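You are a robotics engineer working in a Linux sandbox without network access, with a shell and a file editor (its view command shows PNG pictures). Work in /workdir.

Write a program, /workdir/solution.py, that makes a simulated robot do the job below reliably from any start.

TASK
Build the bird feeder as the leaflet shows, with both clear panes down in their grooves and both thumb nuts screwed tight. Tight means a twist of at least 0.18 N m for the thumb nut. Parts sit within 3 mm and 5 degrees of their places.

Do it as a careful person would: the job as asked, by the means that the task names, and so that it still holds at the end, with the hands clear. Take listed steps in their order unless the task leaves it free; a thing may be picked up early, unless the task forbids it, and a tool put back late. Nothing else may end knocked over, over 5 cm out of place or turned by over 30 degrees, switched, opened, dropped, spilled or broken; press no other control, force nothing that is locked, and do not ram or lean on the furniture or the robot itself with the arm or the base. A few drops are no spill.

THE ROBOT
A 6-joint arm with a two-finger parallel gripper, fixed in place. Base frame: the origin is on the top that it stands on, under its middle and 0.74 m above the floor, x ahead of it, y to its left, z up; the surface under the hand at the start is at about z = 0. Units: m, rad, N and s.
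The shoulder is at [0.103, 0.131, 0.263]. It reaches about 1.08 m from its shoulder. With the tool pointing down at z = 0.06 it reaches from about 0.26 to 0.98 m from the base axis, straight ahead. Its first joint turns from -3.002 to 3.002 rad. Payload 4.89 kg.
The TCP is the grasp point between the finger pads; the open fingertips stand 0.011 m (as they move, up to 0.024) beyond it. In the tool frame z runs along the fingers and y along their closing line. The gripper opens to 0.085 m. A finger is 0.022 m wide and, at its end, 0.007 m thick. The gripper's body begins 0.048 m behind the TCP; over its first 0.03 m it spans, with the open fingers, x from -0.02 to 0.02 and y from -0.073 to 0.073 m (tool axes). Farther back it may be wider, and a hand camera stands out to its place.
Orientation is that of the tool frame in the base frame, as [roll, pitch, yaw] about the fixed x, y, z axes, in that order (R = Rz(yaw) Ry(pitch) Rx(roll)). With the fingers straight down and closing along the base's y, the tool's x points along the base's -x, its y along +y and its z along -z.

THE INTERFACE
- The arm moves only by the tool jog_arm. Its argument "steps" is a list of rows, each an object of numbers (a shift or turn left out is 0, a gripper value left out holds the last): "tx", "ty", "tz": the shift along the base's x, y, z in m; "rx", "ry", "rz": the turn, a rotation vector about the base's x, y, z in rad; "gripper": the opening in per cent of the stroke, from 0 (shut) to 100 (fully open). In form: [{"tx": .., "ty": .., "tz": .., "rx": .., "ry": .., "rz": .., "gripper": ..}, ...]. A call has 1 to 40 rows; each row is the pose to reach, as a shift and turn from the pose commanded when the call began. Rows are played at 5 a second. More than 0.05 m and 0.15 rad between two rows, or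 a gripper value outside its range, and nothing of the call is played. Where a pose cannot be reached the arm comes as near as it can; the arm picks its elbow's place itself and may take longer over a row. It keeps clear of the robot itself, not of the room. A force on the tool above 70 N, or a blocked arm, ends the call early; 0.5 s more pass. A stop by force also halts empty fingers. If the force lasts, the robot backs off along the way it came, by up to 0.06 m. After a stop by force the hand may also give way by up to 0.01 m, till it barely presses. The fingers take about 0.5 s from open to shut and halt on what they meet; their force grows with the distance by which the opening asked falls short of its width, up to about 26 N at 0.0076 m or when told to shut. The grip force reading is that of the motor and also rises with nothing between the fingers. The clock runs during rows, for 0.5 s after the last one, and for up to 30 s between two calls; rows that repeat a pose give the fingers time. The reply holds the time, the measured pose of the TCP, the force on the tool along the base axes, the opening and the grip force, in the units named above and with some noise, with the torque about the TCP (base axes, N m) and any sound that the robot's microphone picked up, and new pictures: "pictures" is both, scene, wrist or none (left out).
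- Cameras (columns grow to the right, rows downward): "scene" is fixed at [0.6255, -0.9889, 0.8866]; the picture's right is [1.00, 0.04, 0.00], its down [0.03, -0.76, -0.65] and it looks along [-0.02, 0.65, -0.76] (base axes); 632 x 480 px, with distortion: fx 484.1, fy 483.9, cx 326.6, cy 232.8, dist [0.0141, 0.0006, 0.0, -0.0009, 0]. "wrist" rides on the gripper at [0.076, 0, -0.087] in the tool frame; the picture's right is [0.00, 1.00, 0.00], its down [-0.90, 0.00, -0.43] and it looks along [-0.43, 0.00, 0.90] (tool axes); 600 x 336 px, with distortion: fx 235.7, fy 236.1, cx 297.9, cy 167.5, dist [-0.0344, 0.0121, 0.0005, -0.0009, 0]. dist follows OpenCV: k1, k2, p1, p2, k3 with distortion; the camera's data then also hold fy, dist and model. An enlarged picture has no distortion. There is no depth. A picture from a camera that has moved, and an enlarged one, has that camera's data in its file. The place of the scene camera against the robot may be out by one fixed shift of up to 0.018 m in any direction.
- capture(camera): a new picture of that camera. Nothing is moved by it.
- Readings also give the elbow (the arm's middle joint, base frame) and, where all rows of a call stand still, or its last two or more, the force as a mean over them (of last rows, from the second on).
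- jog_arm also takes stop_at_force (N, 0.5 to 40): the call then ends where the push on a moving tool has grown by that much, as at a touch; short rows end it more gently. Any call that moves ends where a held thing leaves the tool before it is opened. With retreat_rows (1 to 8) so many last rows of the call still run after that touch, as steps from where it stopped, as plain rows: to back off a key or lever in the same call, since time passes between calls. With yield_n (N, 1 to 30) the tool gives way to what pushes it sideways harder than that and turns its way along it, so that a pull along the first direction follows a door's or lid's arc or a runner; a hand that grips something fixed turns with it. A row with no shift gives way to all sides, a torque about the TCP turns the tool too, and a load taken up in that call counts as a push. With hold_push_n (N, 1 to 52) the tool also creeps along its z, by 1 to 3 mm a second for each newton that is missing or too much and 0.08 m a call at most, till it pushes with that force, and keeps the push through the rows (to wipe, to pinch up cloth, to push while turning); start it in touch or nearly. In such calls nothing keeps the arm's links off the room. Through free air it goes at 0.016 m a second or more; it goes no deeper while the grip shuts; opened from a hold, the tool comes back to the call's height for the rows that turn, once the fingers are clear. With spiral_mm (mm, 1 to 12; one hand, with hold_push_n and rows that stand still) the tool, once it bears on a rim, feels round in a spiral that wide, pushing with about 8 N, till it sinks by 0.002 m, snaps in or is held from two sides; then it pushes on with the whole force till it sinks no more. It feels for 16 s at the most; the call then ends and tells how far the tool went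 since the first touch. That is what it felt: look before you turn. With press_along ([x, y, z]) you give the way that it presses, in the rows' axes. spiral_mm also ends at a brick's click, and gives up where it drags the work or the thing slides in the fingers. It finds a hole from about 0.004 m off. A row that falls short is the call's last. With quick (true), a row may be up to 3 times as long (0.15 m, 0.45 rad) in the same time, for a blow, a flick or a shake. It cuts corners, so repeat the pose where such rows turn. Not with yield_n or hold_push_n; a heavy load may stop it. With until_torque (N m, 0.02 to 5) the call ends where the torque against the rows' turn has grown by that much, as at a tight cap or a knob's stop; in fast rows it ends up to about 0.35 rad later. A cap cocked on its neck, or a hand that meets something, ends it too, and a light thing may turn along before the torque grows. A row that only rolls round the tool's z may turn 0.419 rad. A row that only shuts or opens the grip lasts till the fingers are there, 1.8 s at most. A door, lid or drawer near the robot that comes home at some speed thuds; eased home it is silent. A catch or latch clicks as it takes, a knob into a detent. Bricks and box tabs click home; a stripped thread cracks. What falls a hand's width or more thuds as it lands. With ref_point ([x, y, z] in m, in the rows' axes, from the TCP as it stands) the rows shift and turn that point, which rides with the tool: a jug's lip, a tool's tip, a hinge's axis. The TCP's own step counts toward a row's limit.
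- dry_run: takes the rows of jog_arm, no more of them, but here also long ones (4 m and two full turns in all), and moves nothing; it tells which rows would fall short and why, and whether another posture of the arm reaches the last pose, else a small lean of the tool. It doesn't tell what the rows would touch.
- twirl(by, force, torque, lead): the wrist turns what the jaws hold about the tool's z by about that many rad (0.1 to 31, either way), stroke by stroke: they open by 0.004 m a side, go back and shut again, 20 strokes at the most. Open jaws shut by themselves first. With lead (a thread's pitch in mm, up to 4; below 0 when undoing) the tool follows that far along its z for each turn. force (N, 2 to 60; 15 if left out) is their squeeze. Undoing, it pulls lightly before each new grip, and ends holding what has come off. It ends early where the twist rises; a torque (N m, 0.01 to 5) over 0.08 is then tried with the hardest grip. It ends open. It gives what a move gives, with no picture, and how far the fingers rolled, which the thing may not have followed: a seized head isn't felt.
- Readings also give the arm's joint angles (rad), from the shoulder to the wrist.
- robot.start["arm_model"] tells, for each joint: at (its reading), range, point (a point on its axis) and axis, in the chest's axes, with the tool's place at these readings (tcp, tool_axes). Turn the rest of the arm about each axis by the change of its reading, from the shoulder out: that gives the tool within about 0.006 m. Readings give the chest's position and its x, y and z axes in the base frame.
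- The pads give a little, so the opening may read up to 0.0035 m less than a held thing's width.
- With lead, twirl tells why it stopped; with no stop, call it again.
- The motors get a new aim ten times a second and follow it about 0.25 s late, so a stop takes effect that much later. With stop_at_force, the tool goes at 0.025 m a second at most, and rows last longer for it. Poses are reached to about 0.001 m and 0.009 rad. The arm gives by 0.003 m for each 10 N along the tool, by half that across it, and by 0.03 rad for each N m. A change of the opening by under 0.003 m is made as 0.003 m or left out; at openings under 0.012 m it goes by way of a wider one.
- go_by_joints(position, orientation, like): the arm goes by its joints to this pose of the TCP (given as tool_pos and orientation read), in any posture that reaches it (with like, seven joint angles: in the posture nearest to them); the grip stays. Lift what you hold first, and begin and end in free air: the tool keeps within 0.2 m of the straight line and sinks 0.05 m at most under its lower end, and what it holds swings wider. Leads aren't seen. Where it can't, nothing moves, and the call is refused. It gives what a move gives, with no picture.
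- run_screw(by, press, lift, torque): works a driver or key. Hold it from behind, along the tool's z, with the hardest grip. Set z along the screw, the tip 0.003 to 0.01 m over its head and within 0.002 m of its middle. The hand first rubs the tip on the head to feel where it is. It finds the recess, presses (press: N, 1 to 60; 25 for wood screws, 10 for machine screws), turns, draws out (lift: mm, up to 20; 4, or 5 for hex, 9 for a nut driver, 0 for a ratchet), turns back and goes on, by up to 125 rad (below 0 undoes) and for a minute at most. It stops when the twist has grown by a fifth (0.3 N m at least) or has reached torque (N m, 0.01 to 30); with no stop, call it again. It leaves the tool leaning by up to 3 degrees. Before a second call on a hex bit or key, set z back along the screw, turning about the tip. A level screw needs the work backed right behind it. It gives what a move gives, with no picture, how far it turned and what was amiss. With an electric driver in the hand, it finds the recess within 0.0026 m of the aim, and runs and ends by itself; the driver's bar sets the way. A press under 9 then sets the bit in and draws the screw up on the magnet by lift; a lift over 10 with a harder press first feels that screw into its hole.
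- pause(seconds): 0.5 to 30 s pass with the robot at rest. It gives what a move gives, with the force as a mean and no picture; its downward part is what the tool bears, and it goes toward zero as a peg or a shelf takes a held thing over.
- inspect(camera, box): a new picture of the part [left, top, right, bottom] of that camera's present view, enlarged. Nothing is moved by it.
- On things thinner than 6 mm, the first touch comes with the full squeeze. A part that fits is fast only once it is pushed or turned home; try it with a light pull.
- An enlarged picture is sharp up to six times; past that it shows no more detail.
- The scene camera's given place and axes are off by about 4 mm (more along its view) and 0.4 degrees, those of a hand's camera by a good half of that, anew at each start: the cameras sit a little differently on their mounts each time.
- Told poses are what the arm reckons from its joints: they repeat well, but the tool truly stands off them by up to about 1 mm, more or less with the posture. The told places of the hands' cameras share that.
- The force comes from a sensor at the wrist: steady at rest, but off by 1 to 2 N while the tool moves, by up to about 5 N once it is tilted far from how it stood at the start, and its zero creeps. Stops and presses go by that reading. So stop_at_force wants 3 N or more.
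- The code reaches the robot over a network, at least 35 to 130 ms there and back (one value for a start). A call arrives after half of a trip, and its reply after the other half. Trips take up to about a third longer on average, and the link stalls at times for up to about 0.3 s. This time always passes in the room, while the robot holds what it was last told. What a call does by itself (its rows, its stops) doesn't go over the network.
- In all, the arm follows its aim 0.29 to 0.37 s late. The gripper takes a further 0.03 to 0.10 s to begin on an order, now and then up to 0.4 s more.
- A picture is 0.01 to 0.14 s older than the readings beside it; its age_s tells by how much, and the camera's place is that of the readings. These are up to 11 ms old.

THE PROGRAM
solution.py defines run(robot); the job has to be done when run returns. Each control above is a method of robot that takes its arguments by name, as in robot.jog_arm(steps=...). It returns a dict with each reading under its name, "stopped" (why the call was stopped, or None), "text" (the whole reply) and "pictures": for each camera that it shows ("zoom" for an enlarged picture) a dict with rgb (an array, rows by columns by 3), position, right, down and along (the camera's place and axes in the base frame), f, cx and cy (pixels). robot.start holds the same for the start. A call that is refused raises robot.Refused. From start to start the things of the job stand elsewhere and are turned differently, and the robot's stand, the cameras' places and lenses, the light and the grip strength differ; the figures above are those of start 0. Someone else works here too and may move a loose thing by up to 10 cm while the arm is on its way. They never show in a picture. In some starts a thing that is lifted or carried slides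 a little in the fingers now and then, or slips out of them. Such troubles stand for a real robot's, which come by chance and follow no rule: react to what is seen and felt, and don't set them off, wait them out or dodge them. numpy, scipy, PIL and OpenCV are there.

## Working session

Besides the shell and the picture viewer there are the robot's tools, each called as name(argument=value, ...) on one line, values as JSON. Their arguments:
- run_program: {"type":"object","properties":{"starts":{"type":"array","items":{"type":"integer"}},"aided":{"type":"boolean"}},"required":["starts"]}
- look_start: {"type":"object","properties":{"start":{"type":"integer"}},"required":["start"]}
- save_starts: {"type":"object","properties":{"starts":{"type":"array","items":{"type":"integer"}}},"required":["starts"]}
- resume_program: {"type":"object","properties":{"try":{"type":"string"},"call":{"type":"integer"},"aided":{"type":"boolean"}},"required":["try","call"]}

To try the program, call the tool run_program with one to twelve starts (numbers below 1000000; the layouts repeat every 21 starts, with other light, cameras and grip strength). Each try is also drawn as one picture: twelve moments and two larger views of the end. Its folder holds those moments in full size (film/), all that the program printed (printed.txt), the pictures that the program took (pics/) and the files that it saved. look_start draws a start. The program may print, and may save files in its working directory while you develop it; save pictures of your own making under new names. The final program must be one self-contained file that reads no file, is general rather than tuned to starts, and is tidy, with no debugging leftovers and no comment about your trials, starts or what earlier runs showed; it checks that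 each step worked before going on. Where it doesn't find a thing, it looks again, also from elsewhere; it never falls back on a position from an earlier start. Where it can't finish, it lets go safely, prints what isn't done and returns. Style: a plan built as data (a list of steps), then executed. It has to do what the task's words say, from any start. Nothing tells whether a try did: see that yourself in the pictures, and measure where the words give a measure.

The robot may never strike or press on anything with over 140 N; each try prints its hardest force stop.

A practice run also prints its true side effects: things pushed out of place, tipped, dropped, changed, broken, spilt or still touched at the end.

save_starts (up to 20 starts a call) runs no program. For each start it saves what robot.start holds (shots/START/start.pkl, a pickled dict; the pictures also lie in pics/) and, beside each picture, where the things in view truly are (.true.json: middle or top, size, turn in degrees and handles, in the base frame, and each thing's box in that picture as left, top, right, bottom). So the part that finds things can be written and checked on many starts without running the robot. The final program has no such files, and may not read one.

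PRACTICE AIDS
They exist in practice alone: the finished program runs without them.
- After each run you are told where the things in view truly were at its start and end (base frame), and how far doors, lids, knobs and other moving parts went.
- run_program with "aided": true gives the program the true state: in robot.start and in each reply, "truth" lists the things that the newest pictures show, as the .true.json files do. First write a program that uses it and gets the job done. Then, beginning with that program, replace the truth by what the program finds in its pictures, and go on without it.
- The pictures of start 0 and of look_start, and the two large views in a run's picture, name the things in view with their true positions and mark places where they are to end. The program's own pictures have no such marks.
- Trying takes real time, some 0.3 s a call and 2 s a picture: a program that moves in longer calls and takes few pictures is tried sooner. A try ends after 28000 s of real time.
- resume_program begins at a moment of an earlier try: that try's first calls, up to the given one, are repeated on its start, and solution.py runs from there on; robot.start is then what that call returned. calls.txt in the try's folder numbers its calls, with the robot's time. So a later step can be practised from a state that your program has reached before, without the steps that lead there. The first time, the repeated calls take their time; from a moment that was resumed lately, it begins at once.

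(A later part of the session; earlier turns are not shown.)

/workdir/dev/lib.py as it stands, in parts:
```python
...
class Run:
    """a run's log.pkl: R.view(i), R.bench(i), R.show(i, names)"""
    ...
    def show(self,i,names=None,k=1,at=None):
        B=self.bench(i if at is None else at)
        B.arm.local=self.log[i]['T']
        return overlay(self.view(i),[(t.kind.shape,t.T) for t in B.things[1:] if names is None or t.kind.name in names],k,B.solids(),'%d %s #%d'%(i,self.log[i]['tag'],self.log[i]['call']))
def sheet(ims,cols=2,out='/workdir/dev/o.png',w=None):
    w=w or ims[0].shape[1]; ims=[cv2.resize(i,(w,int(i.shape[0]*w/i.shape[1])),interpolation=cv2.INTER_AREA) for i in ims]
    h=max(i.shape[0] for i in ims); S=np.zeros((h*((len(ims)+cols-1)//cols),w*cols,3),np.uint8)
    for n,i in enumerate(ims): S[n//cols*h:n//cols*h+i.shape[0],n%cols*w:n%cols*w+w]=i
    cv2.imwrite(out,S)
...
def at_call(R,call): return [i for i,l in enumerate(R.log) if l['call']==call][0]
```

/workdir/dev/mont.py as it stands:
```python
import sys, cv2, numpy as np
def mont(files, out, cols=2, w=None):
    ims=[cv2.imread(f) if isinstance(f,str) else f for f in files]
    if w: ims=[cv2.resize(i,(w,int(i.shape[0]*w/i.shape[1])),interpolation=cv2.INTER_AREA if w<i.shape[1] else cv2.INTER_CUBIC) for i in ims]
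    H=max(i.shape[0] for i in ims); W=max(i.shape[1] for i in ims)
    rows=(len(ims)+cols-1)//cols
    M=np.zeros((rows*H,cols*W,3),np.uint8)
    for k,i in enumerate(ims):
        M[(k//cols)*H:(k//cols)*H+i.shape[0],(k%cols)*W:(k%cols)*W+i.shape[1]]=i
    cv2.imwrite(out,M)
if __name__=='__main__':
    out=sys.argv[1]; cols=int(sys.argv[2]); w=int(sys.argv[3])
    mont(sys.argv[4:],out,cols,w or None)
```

```bash
cd /workdir; cat src/70_survey.py src/80_build.py; cat exp/dev_tail.py; cat dev/mk.py
```

```text
# ---------------------------------------------------------------- getting to know the table

KIT = ((ROOF, 1), (STAND, 1), (PEG_BLOCK, 1), (PERCH_RACK, 1), (DISH, 2), (ROLL, 2), (WEDGE, 1), (NUT, 2), (WASHER, 2))
# Where the hand looks from, in the feeder floor's frame: x, y, the way it faces, and whether the floor is enlarged.
LOOKOUTS = ((0, -0.09, 90, True), (-0.2, -0.2, 90, False), (0.22, -0.2, 90, False), (-0.07, 0, 0, True),
            (0.2, 0.03, -90, False), (0, 0.06, -90, True), (-0.24, 0, -90, False))
MORE_LOOKOUTS = ((0.3, -0.15, 0), (0.3, 0.1, -30), (0, -0.22, -45), (-0.25, -0.15, -135), (-0.25, 0.12, 135))
HIGH = 0.3
LYING_FLAT = np.array([10 * MM, 10 * MM, 0.1 * MM, 0.02 * DEG, 0.02 * DEG, 3 * DEG])
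AS_SEEN = np.array([3 * MM, 3 * MM, 0.5 * MM, 0.1 * DEG, 0.1 * DEG, 2 * DEG])


def levelled(T):
    return flat(T[0, 3], T[1, 3], 0, yaw_of(T))


def sure(found):
    return found.match > 0.42 and found.score > 1.15 or found.match > 0.85 and found.count > 60


class Scout:
    """Gets the hand about, and keeps the bench true to what the cameras show."""

    def __init__(self, robot):
        self.arm, self.bench = Arm(robot), Bench()

    @property
    def floor(self):
        return self.bench.all(FLOOR)[0]

    @property
    def held(self):
        return next(iter(self.bench.load(self.arm)), None)

    def go(self, *poses, **how):
        if not self.arm.move(*poses, **how):
            raise Trouble(f"the arm stopped: {self.arm.stopped}")

    def travel(self, goal, opening=None, lowest=0.21):
        gap = max(self.arm.gap, opening or 0)
        path = route(self.bench, self.arm.aim, goal, gap, self.held, 0.0 if self.held else lowest)
        if not path:
            raise Trouble("no clear way for the arm")
        self.go(*path, opening=opening)

    def look_from(self, position, facing, lowest=0.21):
        """A wrist view from about that place, or None if the hand can't get there."""
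        for turn in (0, 20, -20, 45, -45):
            T = within_reach(hand(position, facing + turn * DEG))
            if self.bench.hand_room(T, STROKE) > 20 * MM:
                self.travel(T, None if self.held else STROKE, lowest)
                return self.arm.look()
        return None

    def find_floor(self):
        """The feeder floor's rough pose, its x pointing away from the robot."""
        here = Posture(self.arm.T).swing
        for swing in (None, 0.7, -0.5, 0, 1.4, -1.2):
            if swing is not None:
                self.look_from(PIVOT * [1, 1, 0] + heading(here + swing) * 0.5 + UP * HIGH, here + swing + 0.3, HIGH)
            for camera in ("scene", "wrist"):
                view = self.arm.look(camera)
                fits = search(FLOOR.shape, 2, [view], PEDESTAL.shape.solids, view.on_level(view.size / 2, 0)[0], 0.6)
                if fits and fits[0].match > 0.55 and fits[0].colour > 0.8:
                    T = fits[0].T
                    return T if T[:3, 0] @ (T[:3, 3] - PIVOT) > 0 else T @ flat(yaw=math.pi)
        raise Trouble("the feeder floor is nowhere to be seen")

    def look_round(self, F):
        """Looks over the table and fits the wrist camera's seat on the feeder floor. None if that didn't fit."""
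        views, close = [], []
        for x, y, facing, enlarge in LOOKOUTS:
            view = self.look_from(apply(F, (x, y, HIGH)), yaw_of(F) + facing * DEG, HIGH)
            if view and enlarge:
                if not close:
                    fits = search(FLOOR.shape, 2, [view], NO_SOLIDS, F[:3, 3], 0.15)
                    F = aligned(fits[0].T, F, 2) if fits else F
                close.append(self.arm.look_closer(view, apply(F, FLOOR.shape.skin)))
            views += [view] if view else []
        for reach in (8 * MM, 2 * MM):
            F = levelled(fit(FLOOR.shape, F, views + close, LYING_FLAT, reach, mount=self.arm.mounts["wrist"]).T)
        if len(close) < 2 or min(fit(FLOOR.shape, F, [view], AS_SEEN / 10, 1 * MM).match for view in close) < 0.65:
            self.arm.mounts["wrist"].twist = np.zeros(6)
            return None
        self.bench.add(FLOOR, F)
        return views

    def find_leaflet(self, views):
        F, best = self.floor.T, None
        for side, x in ((side, x) for side in (0, math.pi) for x in (0, 0.16, -0.16)):
            found = match_near(LEAFLET.shape, np.eye(4), yaw_of(F) + side + np.arange(-30, 31, 5) * DEG, views,
                               self.bench.solids(), apply(F @ flat(yaw=side), (x, 0.19, 0)), 0.11)
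            if self.bench.vacant(LEAFLET.shape, found.T) and (not best or found.match > best.match):
                best = found
            if best and best.match > 0.52:
                break
        if best and best.match > 0.45:
            self.bench.add(LEAFLET, best.T)

    def take_stock(self, views):
        """Adds what the views show of the kit, and returns the names of what is still missing."""
        if not self.bench.all(LEAFLET):
            self.find_leaflet(views)
        for kind, count in KIT:
            if len(self.bench.all(kind)) < count:
                shape = filled(kind)
                for found in search(shape, kind.turns, views, self.bench.solids(), self.floor.place, 0.68,
                                    most=3 + 3 * count):
                    if sure(found) and len(self.bench.all(kind)) < count and self.bench.vacant(shape, found.T):
                        self.bench.add(kind, found.T)
        return [kind.name for kind, count in ((LEAFLET, 1), *KIT) if len(self.bench.all(kind)) < count]

    def survey(self):
        self.go(within_reach(shifted(self.arm.aim, UP * max(HIGH - self.arm.aim[2, 3], 0))))
        views = next(filter(None, (self.look_round(self.find_floor()) for _ in range(3))), None)
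        if not views:
            raise Trouble("the views of the feeder floor don't agree")
        missing, F = self.take_stock(views), self.floor.T
        if missing:
            views += filter(None, [self.look_from(apply(F, (x, y, HIGH)), yaw_of(F) + facing * DEG, HIGH)
                                   for x, y, facing in MORE_LOOKOUTS])
            missing = self.take_stock(views)
        if missing:
            print("Not seen so far:", ", ".join(missing))

    def group(self, thing):
        """A thing on the table together with what it carries, and their joint shape."""
        things = [thing] + self.bench.load(thing)
        shape = Shape(thing.kind.shape.colour if len(things) == 1 else filled(thing.kind).colour)
        for member in things:
            shape.add(member.kind.shape, inverse(thing.T) @ member.T)
        if shape.colour not in shape.paint:
            shape.colour = thing.kind.shape.colour
        return things, shape

    def find_again(self, thing):
        """Searches from above for a thing that is no longer where it was."""
        things, shape = self.group(thing)
        place, facing, views = thing.place.copy(), Posture(self.arm.T).swing, []
        for turn, radius in ((0, 0.14), (80, 0.14), (-80, 0.3), (150, 0.7)):
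            way = facing + turn * DEG
            views += filter(None, [self.look_from(place * [1, 1, 0] - heading(way) * 0.05 + UP * 0.26, way)])
            for found in search(shape, thing.kind.turns, views, self.bench.solids(things), place, radius):
                if sure(found) and self.bench.vacant(shape, found.T, things):
                    thing.put(aligned(found.T, thing.T, thing.kind.turns))
                    return
        raise Trouble(f"the {thing.kind.name} is nowhere to be seen")

    def sight(self, part):
        """Refits a part, and its holder, in a new view. False if it is not where it was."""
        wide = self.arm.look()
        views = [wide, self.arm.look_closer(wide, apply(part.T, part.kind.shape.skin))]
        base = part.carrier or part
        things, shape = self.group(base)
        others = self.bench.solids(things)
        found = match_near(shape, np.eye(4), [yaw_of(base.T)], views[:1], others, base.place * [1, 1, 0], 12 * MM)
        if not sure(found):
            return False
        base.put(found.T)
        freedom = np.array([4 * MM, 1 * MM, 0.3 * MM, 1.5 * DEG, 0.3 * DEG, 1 * DEG]) if part.carrier else AS_SEEN
        found = fit(part.kind.shape, part.T, views, freedom, 4 * MM, self.bench.solids([part]))
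        part.put(found.T, part.carrier)
        return found.match > 0.35


# ---------------------------------------------------------------- building

IN_HAND = np.array([2 * MM, 0.5 * MM, 1.5 * MM, 0.5 * DEG, 2 * DEG, 0.5 * DEG])
SEATED = np.array([2 * MM, 2 * MM, 2 * MM, 2 * DEG, 2 * DEG, 2 * DEG])
FEELS = [(0, 0), (0, 0), (1, 0), (-1, 0), (0, 1), (0, -1), (1.3, 1.3), (-1.3, -1.3), (1.3, -1.3), (-1.3, 1.3)]


class Builder(Scout):
    """Takes the parts and puts them in their places."""

    def top(self, things):
        return max(apply(thing.T, thing.kind.shape.skin)[:, 2].max() for thing in things)

    def over(self, part, transfer):
        """The tool on its way in to a part, with the fingertips above it and above what stands with it."""
        take = transfer.take(part)
        near = self.group(part.carrier)[0] if part.carrier not in (None, self.floor) else [part]
        rise = self.top(near) + 15 * MM - (part.place[2] + part.kind.tips)
        return shifted(take, transfer.way * rise / transfer.way[2])

    def approach(self, part, choose):
        """Brings the open hand over a part, wherever that now is, and returns how it is to be taken."""
        for _ in range(6):
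            transfer, before = choose(part), part.T
            self.travel(self.over(part, transfer), transfer.opening)
            if not self.sight(part):
                self.find_again(part.carrier or part)
            elif apart(before, part.T)[0] < 4 * MM:
                return transfer
        raise Trouble(f"the {part.kind.name} doesn't stay in sight")

    def pick(self, part, transfer):
        arm, kind, take, over = self.arm, part.kind, transfer.take(part), self.over(part, transfer)
        self.go(over)
        if not arm.move(take, step=5 * MM, stop_at_force=6):
            self.go(over)
            raise Trouble(f"the fingers met something on their way to the {kind.name}")
        arm.grip(0.0)
        if not -4.5 * MM < arm.gap - kind.width < 2 * MM:
            gap = arm.gap
            arm.grip(transfer.opening)
            self.go(over)
            raise Trouble(f"the fingers shut to {gap / MM:.0f} mm instead of on the {kind.name}")
        depth = self.top([part.carrier]) - part.place[2] if part.carrier else 0.0
        T = part.T @ transfer.turn if kind.turns != 1 else part.T
        local = inverse(arm.T) @ T
        part.put(arm.T @ shifted(local, (0, -local[1, 3], 0)), arm)
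        lifted = shifted(arm.aim, UP * (depth + 5 * MM))
        self.go(lifted, shifted(lifted, transfer.way * 25 * MM), step=15 * MM)

    def measure(self, step):
        """Fits the feeder floor and the held part in the same views; returns the floor's pose as seen from here."""
        part, arm, floor = self.held, self.arm, self.floor
        wide = arm.look()
        target = apply(floor.T @ shifted(step.seat, UP * step.travel), part.kind.shape.skin * [1, 1, 0])
        views = [wide, arm.look_closer(wide, np.vstack([target, apply(part.T, part.kind.shape.skin)]))]
        seen = fit(FLOOR.shape, floor.T, views, AS_SEEN, 4 * MM, self.bench.solids([floor]))
        arm.look_closer(arm.look("scene"), np.vstack([target, apply(part.T, part.kind.shape.skin)]), "scene")
        grip = pose((0, 0, tip_of(part.kind.width) - 6 * MM))
        shape = Shape().add(part.kind.shape, inverse(grip) @ part.local)
        found = fit(shape, arm.T @ grip, views, IN_HAND, 4 * MM, self.bench.solids([part]))
        part.put(found.T @ inverse(grip) @ part.local, arm)
        floor.put(levelled(seen.T))
        return seen.T

    def insert(self, step, transfer):
        part, arm = self.held, self.arm
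        for _ in range(3):
            F = self.measure(step)
            seat = F @ transfer.seat
            seat = aligned(seat, part.T, 0) if not part.kind.turns else seat if part.kind.turns == 2 else F @ step.seat
            goal = seat @ inverse(part.local)
            self.go(shifted(goal, UP * (step.travel + 3 * MM) + arm.bias))
            for _ in range(3):
                arm.move(shifted(arm.aim, UP * (goal[2, 3] - arm.aim[2, 3] - (6 if arm.learning else 1.5) * MM)), step=2.5 * MM if step.travel < 0.03 else 5 * MM, stop_at_force=8)
                if arm.T[2, 3] - goal[2, 3] < 2 * MM or part.kind is NUT:
                    return
                arm.feel(12, 3 * MM)
                if arm.T[2, 3] - goal[2, 3] < 2 * MM:
                    return
            self.go(shifted(arm.aim, UP * (goal[2, 3] - arm.aim[2, 3] + step.travel + HOVER)), step=10 * MM)
        raise Trouble(f"the {part.kind.name} doesn't go into its place")

    def let_go(self, opening, carrier):
        part, arm = self.held, self.arm
        part.put(part.T, carrier)
        arm.grip(opening)
        self.go(shifted(arm.aim, UP * (self.top([part]) + 20 * MM - part.place[2] - part.kind.tips)), step=15 * MM)

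    def check(self, part, step):
        """Fits a part that has been let go of, and tells how far it is off its place."""
        wide, floor = self.arm.look(), self.floor
        views = [wide, self.arm.look_closer(wide, apply(part.T, part.kind.shape.skin))]
        part.put(aligned(floor.T @ step.seat, part.T, part.kind.turns), floor)
        seen = fit(FLOOR.shape, floor.T, views, AS_SEEN, 4 * MM, self.bench.solids([floor]))
        floor.put(levelled(seen.T))
        found = fit(part.kind.shape, seen.T @ part.local, views, SEATED, 4 * MM, self.bench.solids([part]))
        local = inverse(seen.T) @ found.T
        return round(found.match, 2), (local[:3, 3] - step.seat[:3, 3]) / MM, round(tilt_of(local) / DEG, 1)

    def screw(self, part, transfer):
        arm = self.arm
        if tilt_of(arm.T) < 178 * DEG:
            self.let_go(transfer.release, self.floor)
            facing = Posture(arm.T).swing
            take = flat(*part.place, facing) @ grip_pose(NUT, 0.0, 0.0)
            self.go(shifted(take, UP * 25 * MM))
            self.sight_on_floor(part)
            take = flat(*part.place, facing) @ grip_pose(NUT, 0.0, 0.0)
            self.go(shifted(take, UP * 25 * MM))
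            arm.move(take, step=5 * MM, stop_at_force=6)
            part.put(part.T, arm)
        for _ in range(6):
            arm.note(arm.robot.twirl(by=25.0, force=30, torque=0.25, lead=1.25))
            if arm.stopped:
                break

    def sight_on_floor(self, part):
        wide = self.arm.look()
        views = [wide, self.arm.look_closer(wide, apply(part.T, part.kind.shape.skin))]
        part.put(fit(part.kind.shape, part.T, views, SEATED, 3 * MM, self.bench.solids([part])).T, self.floor)

    def do(self, step):
        def choose(part):
            options = transfers(self.bench, part, self.floor, step.settings)
            if not options:
                raise Trouble(f"no grip reaches the {part.kind.name}")
            return options[0]

        loose = [part for part in self.bench.all(step.kind) if part.carrier is not self.floor]
        part = min(loose, key=lambda part: np.linalg.norm(part.place - self.floor.place))
        transfer = self.approach(part, choose)
        self.pick(part, transfer)
        self.travel(shifted(self.floor.T @ transfer.seat @ inverse(transfer.inhand), UP * (step.travel + HOVER)))
        self.insert(step, transfer)
        if step.kind is NUT:
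            self.screw(part, transfer)
        self.let_go(transfer.release, self.floor)
        self.check(part, step)


# ======================================================================== development only
import pickle, time, sys, traceback, base64
np.set_printoptions(precision=1, suppress=True, linewidth=200)
LOG, TRACE, CALLS, STATES = [], open('trace.txt', 'w'), [0], {}
KINDS = {k.name: k for k in list(globals().values()) if isinstance(k, Kind)}
def say(*a):
    print(*a, file=TRACE); TRACE.flush()
def brief(T):
    return '%s %s' % (T[:3, 3] * 1000, np.round(rotvec(T[:3, :3]) / DEG, 2).tolist())
class Rec:
    def __init__(self, robot): self.robot, self.start, self.arm, self.b, self.tag = robot, robot.start, None, None, ''
    def __getattr__(self, name):
        def call(**kw):
            CALLS[0] += 1
            r = getattr(self.robot, name)(**kw)
            for c, p in (r.get('pictures') or {}).items():
                p = dict(p); rgb = p.pop('rgb'); p['png'] = cv2.imencode('.webp', np.ascontiguousarray(rgb), [cv2.IMWRITE_WEBP_QUALITY, 97])[1]
                LOG.append(dict(tag=self.tag, call=CALLS[0], cam=kw.get('camera'), zoom=c == 'zoom', pic=p, T=self.b.arm.T, gap=self.b.arm.gap, truth=r.get('truth'), world=world(self.b), twist=self.b.arm.mounts['wrist'].twist))
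                say('   #%d pic %d %s' % (CALLS[0], len(LOG) - 1, c))
            if 'tool_pos' in r:
                opts = {k: v for k, v in kw.items() if k != 'steps'}
                last = kw['steps'][-1] if 'steps' in kw else {}
                text = [x for x in r['text'].split('\n') if x.split(':')[0] not in ('time', 'tool_pos', 'orientation', 'contact_force', 'wrist_torque', 'finger_gap', 'gripper_force', 'joint angles', 'elbow', 'chest position', 'chest axes', 'mean force') and not x.startswith('joints allow')]
                text = ' | '.join(text).replace(": the force on the tool changed by as much as was asked; the commanded pose now lies on the row's line, as far along as the tool got", ' (touch)')
                say('   #%d %s n=%d %s d=%s t=%.0f at %s F=%s tq=%s gap=%.1f g=%.0f %s%s' % (CALLS[0], name, len(kw.get('steps', [])), ','.join('%s=%s' % (k[:6], v) for k, v in opts.items() if k != 'press_along'), np.array([last.get(k, 0) for k in ('tx', 'ty', 'tz')]) * 1000, r['time'], np.array(r['tool_pos']) * 1000, np.array(r['contact_force']), np.round(r['wrist_torque'], 2).tolist(), r['finger_gap'] * 1000, r['gripper_force'], 'STOP ' if r['stopped'] else '', text[:500]))
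            return r
        return call
def world(b):
    th = b.bench.things
    return [(t.kind.name, t.local.copy(), -2 if t.carrier is b.arm else th.index(t.carrier) if t.carrier else -1) for t in th]
def restore(b, state):
    b.bench.things = [Thing(KINDS[n], T) for n, T, c in state['world']]
    b.bench.pedestal = b.bench.things[0]
    for t, (n, T, c) in zip(b.bench.things, state['world']):
        t.carrier = b.arm if c == -2 else None if c == -1 else b.bench.things[c]
    for k, (told, twist) in state['mounts'].items():
        b.arm.mounts[k] = Mount(told); b.arm.mounts[k].twist = twist
    b.arm.aim, b.arm.moves = state['aim'], 8
def traced(cls, name):
    f = getattr(cls, name)
    def g(self, *a, **k):
        say(' > %s %s' % (name, ' '.join(getattr(getattr(x, 'kind', None), 'name', '') for x in a)))
        old, self.arm.robot.tag = self.arm.robot.tag, name
        try:
            r = f(self, *a, **k)
        except Trouble as e:
            say(' ! %s: %s' % (name, e)); raise
        finally:
            self.arm.robot.tag = old
        if name == 'check': say(' < check', *r)
        if name == 'approach': say(' < approach cost %.1f inhand %s open %.0f' % (r.cost, brief(r.inhand), r.opening * 1000))
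        return r
    setattr(cls, name, g)
for _n in TRACED:
    traced(Builder, _n)
_fit = fit
def fit(shape, T, views, freedom, reach=4 * MM, others=(), mount=None, level=False):
    r = _fit(shape, T, views, freedom, reach, others, mount, level)
    who = sys._getframe(1).f_code.co_name
    if who not in ('match_near', 'fit'):
        say('   fit[%s] %s m=%.2f n=%d moved %s' % (who, 'floor' if shape is FLOOR.shape else '', r.match, r.count, brief(inverse(T) @ r.T)))
    return r
_sure = sure
def sure(f):
    if sys._getframe(1).f_code.co_name != 'take_stock': say('   sure? %.2f+%.2f at %s' % (f.match, f.colour, f.T[:3, 3] * 1000))
    return _sure(f)
Arm.learning = LEARNING
Arm.bias = np.array(BIAS) * MM
def run(robot):
    rec = Rec(robot)
    if RESUME:
        state = pickle.loads(base64.b64decode(RESUME)); CALLS[0] = state['call']
        rec.start = dict(rec.start if 'tool_pos' in rec.start else state['last'], pictures=state['pics'])
    rec.b = b = Builder(rec)
    pics = {c: {k: v for k, v in p.items() if k != 'rgb'} for c, p in rec.start['pictures'].items()}
    try:
        if RESUME: restore(b, state)
        else: b.survey()
        def keep(i):
            last = dict(tool_pos=b.arm.T[:3, 3], orientation=Rotation.from_matrix(b.arm.T[:3, :3]).as_euler('xyz'), finger_gap=b.arm.gap, stopped=None, contact_force=b.arm.force)
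            STATES[i] = dict(step=i, call=CALLS[0], world=world(b), aim=b.arm.aim, last=last, pics=pics, mounts={k: (m.told, m.twist) for k, m in b.arm.mounts.items()})
        for i, step in list(enumerate(PLAN))[state['step'] if RESUME else 0:UPTO]:
            say('STEP', i, step.kind.name, 'call', CALLS[0]); keep(i)
            try:
                b.do(step)
            except Trouble as e:
                print('step', i, step.kind.name, 'call', CALLS[0], str(e)[:150]); say('TROUBLE', e); rec.tag = 'trouble'
                b.arm.look(); b.arm.look('scene')
                lost = b.held
                if lost: b.bench.things.remove(lost)
                b.arm.move(shifted(b.arm.aim, UP * 0.06), opening=0.06)
                b.arm.look(); b.arm.look_closer(b.arm.look('scene'), b.arm.T[:3, 3] + np.array([[.12, .12, 0], [-.12, -.12, -.25]]), 'scene')
            keep(i + 1)
        if 'experiment' in globals(): experiment(b, keep)
    except Exception as e:
        traceback.print_exc(file=TRACE); print('FAILED', repr(e))
    finally:
        TRACE.flush()
        pickle.dump(dict(log=LOG, states=STATES, world=world(b), mounts={k: (m.told, m.twist) for k, m in b.arm.mounts.items()}), open('log.pkl', 'wb'))
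"""mk.py [upto=N] [learn=1] [resume=runs/X:step] -> builds a development solution.py"""
import sys, glob, pickle, base64
o=dict(a.split('=') for a in sys.argv[1:]); res=''
if 'resume' in o:
    d,i=o['resume'].split(':'); st=pickle.load(open(d+'/log.pkl','rb'))['states'][int(i)]
    res=base64.b64encode(pickle.dumps(st)).decode(); print('resume at call',st['call'])
src=''.join(open(f).read() for f in sorted(glob.glob('/workdir/src/*.py')))
import re
tr=[n for n in ('survey','look_round','take_stock','find_again','approach','sight','pick','measure','insert','let_go','check','screw','recover','restage','press','set_down','tighten','find_fallen','feel_in','attempt') if re.search(r'def %s\(self'%n,src)]
open('/workdir/solution.py','w').write(src+f"\nUPTO={o.get('upto',99)}\nLEARNING={o.get('learn',0)}\nRESUME={res!r}\nTRACED={tr}\nBIAS=[{o.get('bias','0,0,0')}]\n"+open('/workdir/exp/dev_tail.py').read()+(open(o['exp']).read() if 'exp' in o else ''))
```

```bash
cd /workdir; cat dev/lib.py; cat dev/st.sh dev/tr.sh dev/v.py; ls runs/014_start4 runs/014_start4/film; du -sh runs; df -h /workdir
```

```text
import sys, pickle, glob, json, time, os
sys.path.insert(0,'/workdir/dev')
from mont import mont

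for _f in sorted(glob.glob('/workdir/src/*.py')):
    exec(compile(open(_f).read(),_f,'exec'))
np.set_printoptions(precision=2,suppress=True,linewidth=170)
def overlay(view, items, k=2, others=(), label=None, gamma=0.7):
    im=cv2.resize(view.rgb[:,:,::-1],None,fx=k,fy=k,interpolation=cv2.INTER_CUBIC)
    im=(255*(im/255.)**gamma).astype(np.uint8)
    for shape,T in items:
        P,_=shape.outline(T,view.eye); s=view.sees(P,np.concatenate([shape.solids_at(T),np.reshape(others,(-1,FACES,4))]))
        for u,v in view.project(P[s])[0]:
            cv2.circle(im,(int(((u+.5)*k-.5)*8),int(((v+.5)*k-.5)*8)),8 if k>1.2 else 4,(255,255,0),-1,cv2.LINE_AA,3)
    if label: cv2.putText(im,label,(5,18),0,0.55,(0,255,255),1)
    return im
def shapefit(build, par, T, views, freedom, mount=None, reaches=(3,3,2,2,1.5,1,1,.8,.6,.6), others=(), sig=2.0, fixed=()):
    par=dict(par); names=[n for n in par if n not in fixed]
    for reach in reaches:
        reach*=MM; S=build(**par); Ss=[build(**{**par,n:par[n]+1e-5}) for n in names]; rows=[]
        for v in views:
            P,D=S.outline(T,v.eye); s=v.sees(P,np.concatenate([S.solids_at(T),np.reshape(others,(-1,FACES,4))]))
            if not s.any(): continue
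            o,w,m,sc=v.edge_offsets(P[s],D[s],reach)
            mv=[sg*p@F[:3,:3] for sg,F in ((1,T),(-1,v.camera)) for p in (m,np.cross(P[s]-F[:3,3],m))]
            sh=[np.sum((x.outline(T,v.eye)[0][s]-P[s])*m,1)/1e-5 if len(x.edges)==len(P) else 0*o for x in Ss]
            rows.append(np.column_stack([o,w,0.08*MM+0.4/sc,*mv,*sh]))
        R=np.vstack(rows); sp=np.maximum(np.concatenate([freedom,[3*MM]*3+[.3*DEG]*3 if mount else np.zeros(6),[sig]*len(names)]),1e-9)
        o,w,nz,J=R[:,0],R[:,1],R[:,2],R[:,3:]*sp; c=np.zeros(len(sp))
        for _ in range(5):
            t=w/(1+((o-J@c)/(nz+reach/4))**2)**2/(3*nz)**2
            c=np.linalg.solve(J.T*t@J+np.eye(len(sp)),J.T@(t*o))
        res=o-J@c; c*=sp; T=twisted(T,c[:6])
        if mount: mount.twist=mount.twist+c[6:12]
        for n,d in zip(names,c[12:]): par[n]+=d
    inl=(abs(res)<2.5*nz)&(w>.08)
    print({k:round(float(v),2) for k,v in par.items()},'pos',T[:3,3]*1000,'yaw %.2f'%(yaw_of(T)/DEG),'tilt %.2f match %.3f rms %.3f'%(tilt_of(T)/DEG,inl.mean(),res[inl].std()*1000))
    return par,T
def mounts_of(log):
    w=[l for l in log if l['cam']=='wrist'][0]; c=[l for l in log if l['cam']=='scene'][0]
    return {'wrist':Mount(inverse(w['T'])@told_place(w['pic'])),'scene':Mount(told_place(c['pic']))}
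def view_of(l, mounts):
    sc=hand_shape(round(l['gap']*1000)).solids_at(l['T'])
    return View(l['pic'],mounts['wrist'],l['T'],sc[:5]) if l['cam']=='wrist' else View(l['pic'],mounts['scene'],np.eye(4),sc)
def views_of(log, tags, mounts, zoom=None):
    return [view_of(l,mounts) for l in log if l['tag'].startswith(tags) and (zoom is None or l['zoom']==zoom)]
def true_floor(D):
    t=D['truth'][0] if isinstance(D['truth'],list) else D['truth']['things'][0]
    return flat(*t['centre'][:2],0,t['yaw']*DEG)
def load_world(s):
    W=pickle.load(open(f'/workdir/dev/world{s}.pkl','rb')); B=Bench()
    K={k.name:k for k in (FLOOR,LEAFLET,ROOF,STAND,PEG_BLOCK,PERCH_RACK,DISH,ROLL,WEDGE,NUT,WASHER)}
    for n,T in W['things']:
        if n in K: B.add(K[n],T)
    return B
KINDS = {k.name: k for k in list(globals().values()) if isinstance(k, Kind)}
class Run:
    """a run's log.pkl: R.view(i), R.bench(i), R.show(i, names)"""
    def __init__(self, name):
        self.D=pickle.load(open(f'/workdir/runs/{name}/log.pkl','rb')); self.log=self.D['log']
        self.mounts={k:Mount(t) for k,(t,w) in self.D['mounts'].items()}
        for k,(t,w) in self.D['mounts'].items(): self.mounts[k].twist=w
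    def view(self,i):
        l=self.log[i]
        if 'rgb' not in l['pic']: l['pic']['rgb']=cv2.imdecode(l['pic']['png'],1)
        return view_of(l,self.mounts)
    def bench(self,i=None,world=None):
        w=world or (self.log[i]['world'] if i is not None else self.D['world']); B=Bench()
        arm=Thing(None,self.log[-1 if i is None else i]['T'])
        B.things=[Thing(KINDS[n],T) for n,T,c in w]; B.pedestal=B.things[0]; B.arm=arm
        for t,(n,T,c) in zip(B.things,w): t.carrier=arm if c==-2 else None if c==-1 else B.things[c]
        return B
    def show(self,i,names=None,k=1,at=None):
        B=self.bench(i if at is None else at)
        B.arm.local=self.log[i]['T']
        return overlay(self.view(i),[(t.kind.shape,t.T) for t in B.things[1:] if names is None or t.kind.name in names],k,B.solids(),'%d %s #%d'%(i,self.log[i]['tag'],self.log[i]['call']))
def sheet(ims,cols=2,out='/workdir/dev/o.png',w=None):
    w=w or ims[0].shape[1]; ims=[cv2.resize(i,(w,int(i.shape[0]*w/i.shape[1])),interpolation=cv2.INTER_AREA) for i in ims]
    h=max(i.shape[0] for i in ims); S=np.zeros((h*((len(ims)+cols-1)//cols),w*cols,3),np.uint8)
    for n,i in enumerate(ims): S[n//cols*h:n//cols*h+i.shape[0],n%cols*w:n%cols*w+w]=i
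    cv2.imwrite(out,S)
def find(R,tag,name=None,zoom=None,cam=None):
    out=[]
    for i,l in enumerate(R.log):
        held=[n for n,T,c in l['world'] if c==-2]
        if l['tag']==tag and (name is None or name in held) and zoom in (None,l['zoom']) and cam in (None,l['cam']): out.append(i)
    return out
def at_call(R,call): return [i for i,l in enumerate(R.log) if l['call']==call][0]
#!/bin/bash
# st.sh run step [width]: one step's compact trace
awk -v s="$2" '/^STEP/{p=($2==s)} p' runs/$1/trace.txt | grep -v ' pic ' | grep -v '^ > ' | sed -E 's/ +/ /g; s/\[ /[/g; s/jog_arm //; s/ F=\[[^]]*\] tq=\[[^]]*\]( gap=[0-9.]+ g=0 )/\1/; s/ t=[0-9]+//; s/ tq=\[[^]]*\]//; s/stopped in row/row/; s/; the commanded pose is now the measured one//' | cut -c1-${3:-260}
#!/bin/bash
# tr.sh run [from-step-regex]  compact trace
sed -n "/${2:-.}/,\$p" runs/$1/trace.txt | sed -E 's/ \| joints allow.*//; s/joints allow.*//; s/np.float64//g; s/mean force: [^|]*//; s/: the force on the tool changed.*//; s/jog_arm //; s/ +/ /g' | grep -v ' pic ' | grep -v '^ > ' | cut -c1-${3:-200}
"""v.py RUN i,j,k [names|-|all] [cols] [width] -> dev/o.png"""
import sys; exec(open('/workdir/dev/lib.py').read())
R=Run(sys.argv[1]); names=sys.argv[3] if len(sys.argv)>3 else 'all'
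names=None if names=='all' else names.split(',')
sheet([R.show(int(i),names) for i in sys.argv[2].split(',')],int(sys.argv[4]) if len(sys.argv)>4 else 2,w=int(sys.argv[5]) if len(sys.argv)>5 else 600)
runs/014_start4:
calls.txt
film
film.png
log.pkl
pics
printed.txt
solution.py
trace.txt

runs/014_start4/film:
00_0s.png
01_66s.png
02_96s.png
03_117s.png
04_169s.png
05_219s.png
06_292s.png
07_378s.png
08_468s.png
09_493s.png
10_660s.png
11_677s.png
1.2G	runs
Filesystem      Size  Used Avail Use% Mounted on
/dev/vda        252G  2.6G   79G   4% /
```

```bash
cd /workdir; for s in 14 15 16 17; do dev/st.sh 014_start4 $s 230; echo; done; cat runs/014_start4/printed.txt
```

```text
STEP 14 washer call 269
 #270 n=15 d=[138.8 -194.5 -147.3] at [658.8 -475.5 47.9] gap=37.5 g=0 
 sure? 0.97+0.99 at [657.7 -474.1 -0. ]
 fit[sight] m=0.97 n=160 moved [-0.2 -0.2 0.2] [0.0, 0.0, -0.0]
 < approach cost 0.0 inhand [0. 0. 25.9] [0.0, 180.0, 0.0] open 38
 #273 n=2 d=[-1.3 1.1 0.2] at [657.9 -474.4 48.1] gap=37.5 g=0 
 #274 n=6 stop_a=6 d=[0. 0. -22.1] at [657.3 -474.7 25.6] gap=37.5 g=0 
 #275 n=2 d=[0. 0. 0.] at [657.3 -474.7 25.8] F=[-0.3 -0.4 0.9] gap=18.9 g=28 
 #276 n=4 d=[0. 0. 30.] at [657. -474.2 55.7] F=[-0.1 0. 0.8] gap=18.9 g=28 
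 #277 n=13 d=[-87.1 138.5 151. ] at [570.5 -335.7 207.2] F=[-0.5 -0.3 -0.1] gap=18.9 g=28 
 fit[measure] floor m=0.58 n=146 moved [-0.2 -1. 0.3] [-0.07, -0.0, -1.39]
 fit[measure] m=0.65 n=72 moved [-0.3 -0.3 0. ] [-0.05, 0.06, 0.0]
 #282 n=2 d=[-2.2 -1. -9. ] at [568.3 -336.6 197.6] F=[-0.4 -0.3 0.2] gap=18.9 g=28 
 #283 n=12 stop_a=8 d=[0. 0. -25.4] at [568.2 -336.8 193.9] F=[-0.6 -0.1 0.8] gap=18.9 g=28 STOP row 5 (touch)
 #284 n=2 hold_p=12,spiral=3.0 d=[0. 0. 0.] at [566.9 -337.1 173.6] F=[-0.8 0.7 0.9] gap=21.9 g=28 STOP the tool went since the first touch: [-0.0013, -0.0003, -0.02] | row 2: it sank and bears again, or is held from two sides
 #285 n=2 d=[0. 0. 0.] at [566.9 -337.1 173.6] gap=38.3 g=0 
 #286 n=3 d=[0. 0. 27.1] at [566.7 -337.1 200.5] gap=38.3 g=0 
 fit[check] floor m=0.88 n=131 moved [-1.7 -0.3 0.1] [-0.01, 0.02, 0.01]
 fit[check] m=0.95 n=162 moved [0.2 -0.6 0.8] [-0.09, 0.55, -0.0]
 < check 0.95 [0.4 -0.4 0.8] 0.6

STEP 15 washer call 288
 #289 n=16 d=[70.9 -223.6 -152.6] at [637.8 -561.2 47.6] gap=38.3 g=0 
 sure? 0.96+1.00 at [639.4 -559.8 -0. ]
 fit[sight] m=0.96 n=162 moved [-0.3 -0.2 0.1] [0.0, 0.0, -0.0]
 < approach cost 0.0 inhand [0. 0. 25.9] [0.0, 180.0, 0.0] open 38
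 #292 n=2 d=[1.4 0.8 0.2] at [638.7 -560.2 47.9] gap=38.3 g=0 
 #293 n=6 stop_a=6 d=[0. 0. -22.1] at [639.1 -560.4 26. ] gap=38.3 g=0 
 #294 n=2 d=[0. 0. 0.] at [639.1 -560.3 26.3] F=[-0.8 0.4 0.9] gap=18.9 g=28 
 #295 n=4 d=[0. 0. 30.] at [639.1 -560.2 56.1] F=[-0.6 0.6 -0.3] gap=18.9 g=28 
 #296 n=18 d=[-162.3 331. 150.9] at [476.7 -228.6 206.8] F=[-0.4 0.2 -0.4] gap=18.9 g=28 
 fit[measure] floor m=0.84 n=356 moved [-0.1 0.2 -0. ] [0.0, 0.03, 0.12]
 fit[measure] m=0.74 n=72 moved [-0.6 0.1 0.6] [0.0, 1.16, 0.0]
 #301 n=2 d=[-1. -0.3 -8. ] at [475.7 -229. 199.1] F=[-0.4 0.8 0.1] gap=18.9 g=28 
 #302 n=12 stop_a=8 d=[0. 0. -25.5] at [475.7 -229.6 175. ] F=[-0.9 0.6 3.1] gap=21.9 g=28 
 #303 n=2 d=[0. 0. 0.] at [475.9 -229.4 173.8] gap=38.3 g=0 
 #304 n=3 d=[0. 0. 27.1] at [475.7 -229.7 200.5] gap=38.3 g=0 
 fit[check] floor m=0.84 n=399 moved [0.3 -0.3 0. ] [0.02, 0.01, -0.03]
 fit[check] m=0.93 n=158 moved [-0.4 0.1 0.7] [-0.04, 0.36, 0.0]
 < check 0.93 [-0.3 -0.3 0.7] 0.4

STEP 16 thumb nut call 306
 #307 n=21 d=[235.6 -157.1 -146.4] at [711.1 -386.9 53.9] gap=43.5 g=0 
 sure? 0.72+0.60 at [710.7 -383.2 -0. ]
 fit[sight] m=0.84 n=226 moved [0.3 -0.6 -0. ] [-0.0, 0.0, -0.0]
 < approach cost 0.0 inhand [0. 0. 30.1] [0.0, 180.0, 0.0] open 43
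 #310 n=2 d=[-0.2 2.8 0. ] at [711.3 -383.6 54.4] gap=43.5 g=0 
 #311 n=6 stop_a=6 d=[0. 0. -24.2] at [711.2 -383.5 30.3] gap=43.5 g=0 
 #312 n=2 d=[0. 0. 0.] at [711.3 -383.5 30.4] F=[-0.8 0.4 1.1] gap=26.7 g=28 
 #313 n=4 d=[0. 0. 30.] at [711.1 -383.4 60.1] F=[-0.9 -0.2 -0.4] gap=26.7 g=28 
 #314 n=13 d=[-144.2 47.2 151. ] at [566.7 -336.2 210.9] F=[0.3 -0.2 0. ] gap=26.7 g=28 
 fit[measure] floor m=0.85 n=355 moved [-0.2 -0.3 -0.1] [0.02, 0.03, -0.09]
 fit[measure] m=0.91 n=164 moved [-0.3 0.1 -0.2] [-0.01, -0.16, 0.0]
 #319 n=2 d=[-0.2 -0.3 -9. ] at [566.8 -336.1 201.6] F=[-0.7 0.2 0.6] gap=26.7 g=28 
 #320 n=8 stop_a=8 d=[0. 0. -16.6] at [566.3 -337.2 194.4] F=[-1.5 -1.5 0.3] gap=26.7 g=28 STOP row 5 (touch)
 #321 twirl n=0 by=25.0,force=30,torque=0.25,lead=1.25 d=[0 0 0] at [567.1 -337.5 190.3] gap=40.8 g=0 heard: thud, thud | fingers rolled: 20.944 | strokes: 7
 #322 twirl n=0 by=25.0,force=30,torque=0.25,lead=1.25 d=[0 0 0] at [566.4 -337.2 186.1] gap=40.8 g=0 fingers rolled: 15.708 | strokes: 6
 #323 twirl n=0 by=25.0,force=30,torque=0.25,lead=1.25 d=[0 0 0] at [566.7 -337.3 185.6] gap=40.8 g=0 STOP fingers rolled: 3.159 | strokes: 4 | stopped: the twist at the wrist rose to the torque asked for
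 #324 n=2 d=[0. 0. 0.] at [566.7 -337.3 185.6] gap=44.0 g=0 
 #325 n=3 d=[0. 0. 29.3] at [566.7 -337.2 215.2] gap=44.0 g=0 
 fit[check] floor m=0.90 n=102 moved [0.5 -0.8 0.1] [-0.0, 0.0, 0.48]
 fit[check] m=0.85 n=228 moved [0.3 0.1 -0.3] [-0.24, 1.34, 0.0]
 < check 0.85 [0.2 0.2 -0.3] 1.4

STEP 17 thumb nut call 327
 #328 n=18 d=[17.5 -291.8 -160.8] at [583.8 -629. 53.9] gap=43.5 g=0 
 sure? 0.59+0.72 at [584.1 -627.2 0. ]
 fit[sight] m=0.79 n=226 moved [-0.3 0.1 -0.1] [0.01, -0.0, -0.0]
 < approach cost 0.0 inhand [0. 0. 30.1] [0.0, 180.0, 0.0] open 43
 #331 n=2 d=[-0.3 1.9 0.1] at [583.8 -627.4 54.1] gap=43.5 g=0 
 #332 n=6 stop_a=6 d=[0. 0. -24.2] at [584. -627.3 30.3] gap=43.5 g=0 
 #333 n=2 d=[0. 0. 0.] at [584. -627.4 30.4] F=[0.2 0.2 2.3] gap=26.7 g=28 
 #334 n=4 d=[0. 0. 30.] at [583.7 -627.3 60.2] F=[-0.6 -0.5 -0.4] gap=0.0 g=21 STOP row 4: the held thing left the tool
 ! pick: the arm stopped: row 4: the held thing left the tool
TROUBLE the arm stopped: row 4: the held thing left the tool
 #337 n=3 d=[0. 0. 60.] at [583.8 -627.4 119.8] gap=60.8 g=0 

step 0 seed wedge call 27 the arm stopped: stopped in row 9: the held thing left the tool; the commanded pose is now the measured one
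step 17 thumb nut call 334 the arm stopped: stopped in row 4: the held thing left the tool; the commanded pose is now the measured one
```

View /workdir/runs/014_start4/film.png

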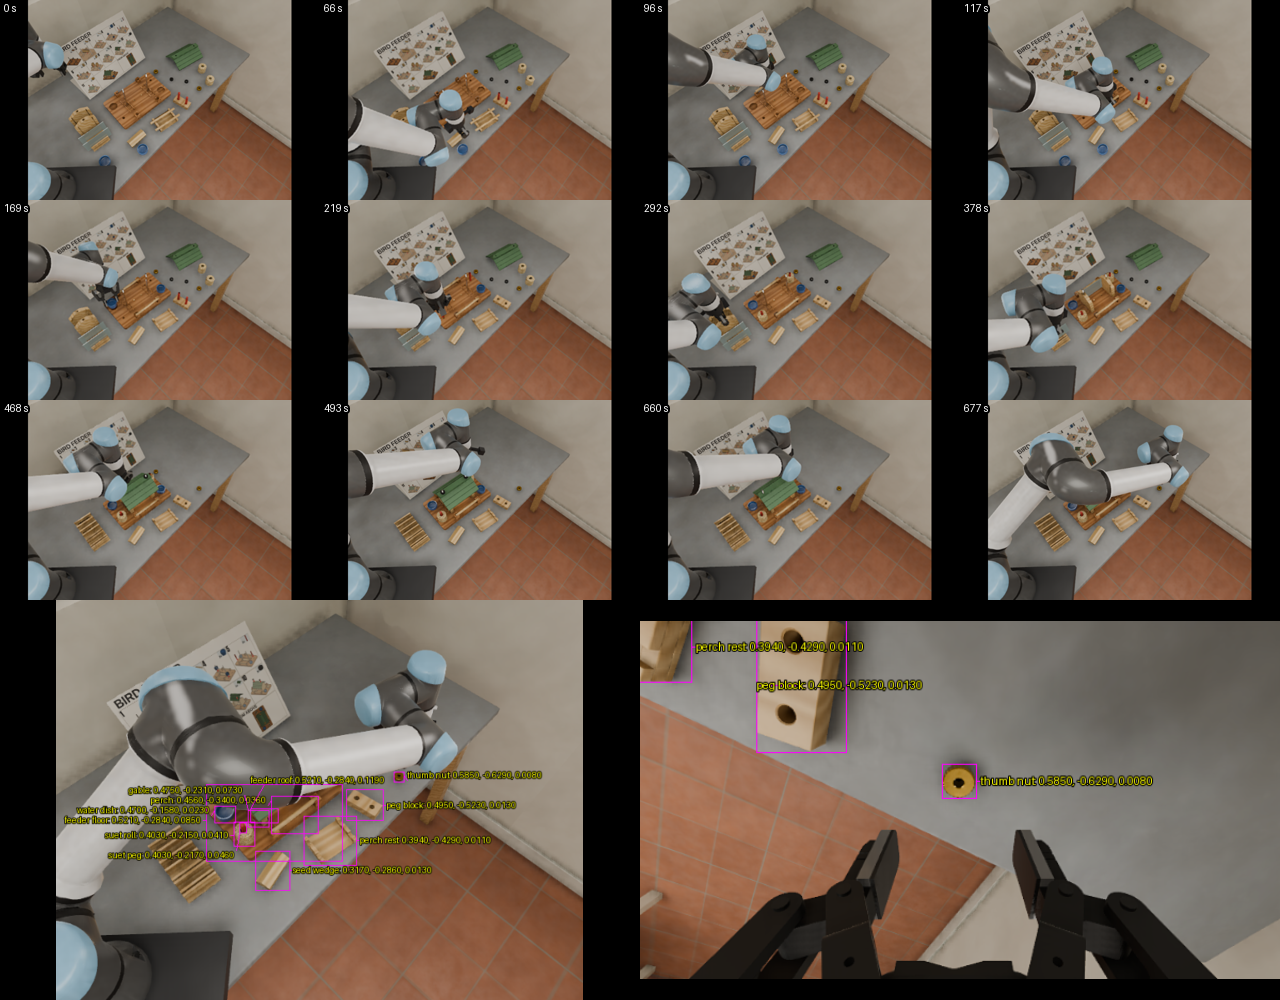

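```bash
cd /workdir; cat > dev/t1.py <<'E'
exec(open('/workdir/dev/lib.py').read())
R=Run('014_start4')
for i,l in enumerate(R.log):
    if l['call']>283: print(i,l['tag'],l['call'],l['cam'],l['zoom'], [ (t['name'],np.round(np.array(t.get('centre',t.get('top',[0,0,0])))*1000).tolist()) for t in (l['truth'] or []) if 'washer' in t['name']])
ids=[at_call(R,c) for c in (287,288,305,306,315,316,326,327)]
sheet([R.show(i,['-']) for i in ids],2,w=600)
E
python3 dev/t1.py
```

```text
128 check 287 wrist False [('sealing washer', [567.0, -338.0, 153.0]), ('sealing washer', [639.0, -561.0, 5.0])]
129 check 288 wrist True [('sealing washer', [567.0, -338.0, 153.0]), ('sealing washer', [639.0, -561.0, 5.0])]
130 sight 290 wrist False [('sealing washer', [567.0, -338.0, 153.0]), ('sealing washer', [639.0, -561.0, 5.0])]
131 sight 291 wrist True [('sealing washer', [639.0, -561.0, 5.0])]
132 measure 297 wrist False [('sealing washer', [567.0, -338.0, 153.0]), ('sealing washer', [477.0, -229.0, 185.0])]
133 measure 298 wrist True [('sealing washer', [567.0, -338.0, 153.0]), ('sealing washer', [477.0, -229.0, 185.0])]
134 measure 299 scene False [('sealing washer', [567.0, -338.0, 153.0]), ('sealing washer', [477.0, -229.0, 185.0])]
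135 measure 300 scene True [('sealing washer', [567.0, -338.0, 153.0]), ('sealing washer', [477.0, -229.0, 185.0])]
136 check 305 wrist False [('sealing washer', [567.0, -338.0, 153.0]), ('sealing washer', [476.0, -230.0, 153.0])]
137 check 306 wrist True [('sealing washer', [567.0, -338.0, 153.0]), ('sealing washer', [476.0, -230.0, 153.0])]
138 sight 308 wrist False [('sealing washer', [567.0, -338.0, 153.0]), ('sealing washer', [476.0, -230.0, 153.0])]
139 sight 309 wrist True [('sealing washer', [567.0, -338.0, 153.0])]
140 measure 315 wrist False [('sealing washer', [567.0, -338.0, 153.0])]
141 measure 316 wrist True [('sealing washer', [567.0, -338.0, 153.0])]
142 measure 317 scene False [('sealing washer', [567.0, -338.0, 153.0]), ('sealing washer', [476.0, -230.0, 153.0])]
143 measure 318 scene True [('sealing washer', [567.0, -338.0, 153.0]), ('sealing washer', [476.0, -230.0, 153.0])]
144 check 326 wrist False [('sealing washer', [566.0, -337.0, 152.0]), ('sealing washer', [-2412.0, -927.0, -735.0])]
145 check 327 wrist True [('sealing washer', [566.0, -337.0, 152.0]), ('sealing washer', [-2412.0, -927.0, -735.0])]
146 sight 329 wrist False [('sealing washer', [566.0, -337.0, 152.0]), ('sealing washer', [-2412.0, -927.0, -735.0])]
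147 sight 330 wrist True [('sealing washer', [566.0, -337.0, 152.0]), ('sealing washer', [-2412.0, -927.0, -735.0])]
148 trouble 335 wrist False [('sealing washer', [566.0, -337.0, 152.0]), ('sealing washer', [-2412.0, -927.0, -735.0])]
149 trouble 336 scene False []
150 trouble 338 wrist False []
151 trouble 339 scene False []
152 trouble 340 scene True []
```

View /workdir/dev/o.png

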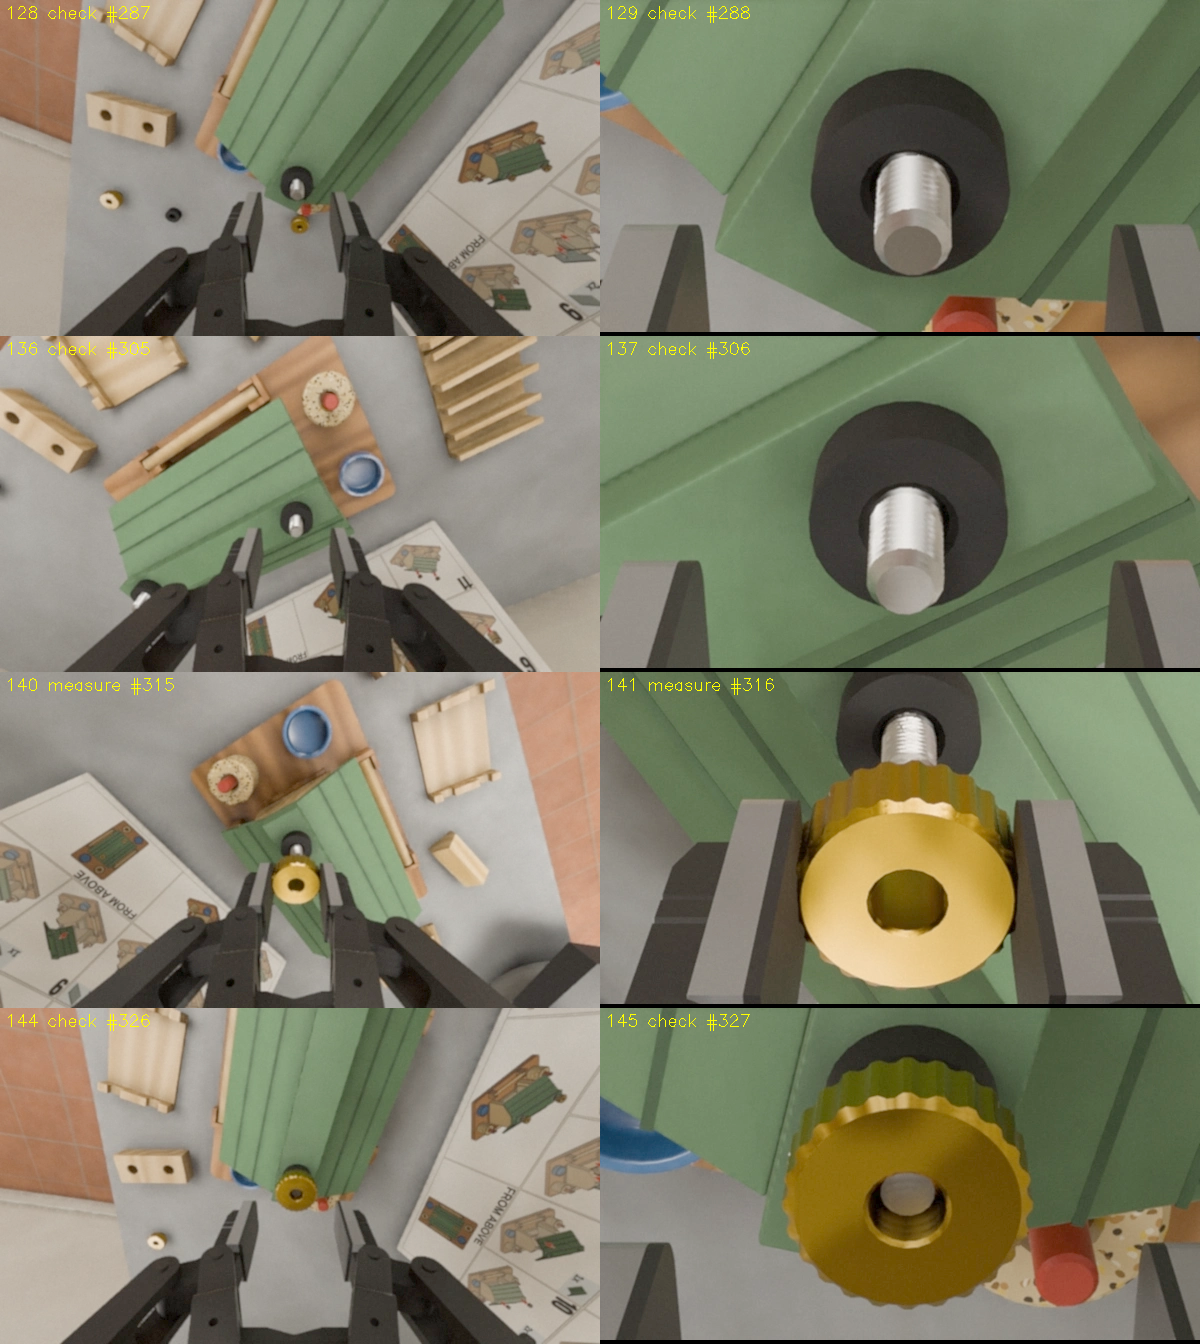

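```bash
cd /workdir; grep -n -E '^(31[89]|32[0-3])' runs/014_start4/calls.txt | cut -c1-200; head -3 runs/014_start4/calls.txt | cut -c1-200
cat > solution.py <<'E'
import numpy as np, cv2
def run(robot):
    def tell(tag):
        r=robot.capture(camera='scene')
        print(tag,[(t['name'][:8],np.round(np.array(t.get('centre'))*1000,1).tolist(), {k:v for k,v in t.items() if 'tilt' in k}) for t in r['truth'] if any(k in t['name'] for k in ('washer','nut','roof','floor'))])
    tell('start')
    r=robot.twirl(by=25.0,force=30,torque=0.25,lead=1.25)
    print(r['text'][-200:], r['joint angles'])
    tell('after')
E
```

```text
318:318 493.1 s inspect
319:319 494.3 s jog_arm
320:320 495.9 s jog_arm
321:321 562.0 s twirl
322:322 624.7 s twirl
323:323 660.3 s twirl
1 1.1 s jog_arm
2 1.2 s capture
3 7.6 s jog_arm
```

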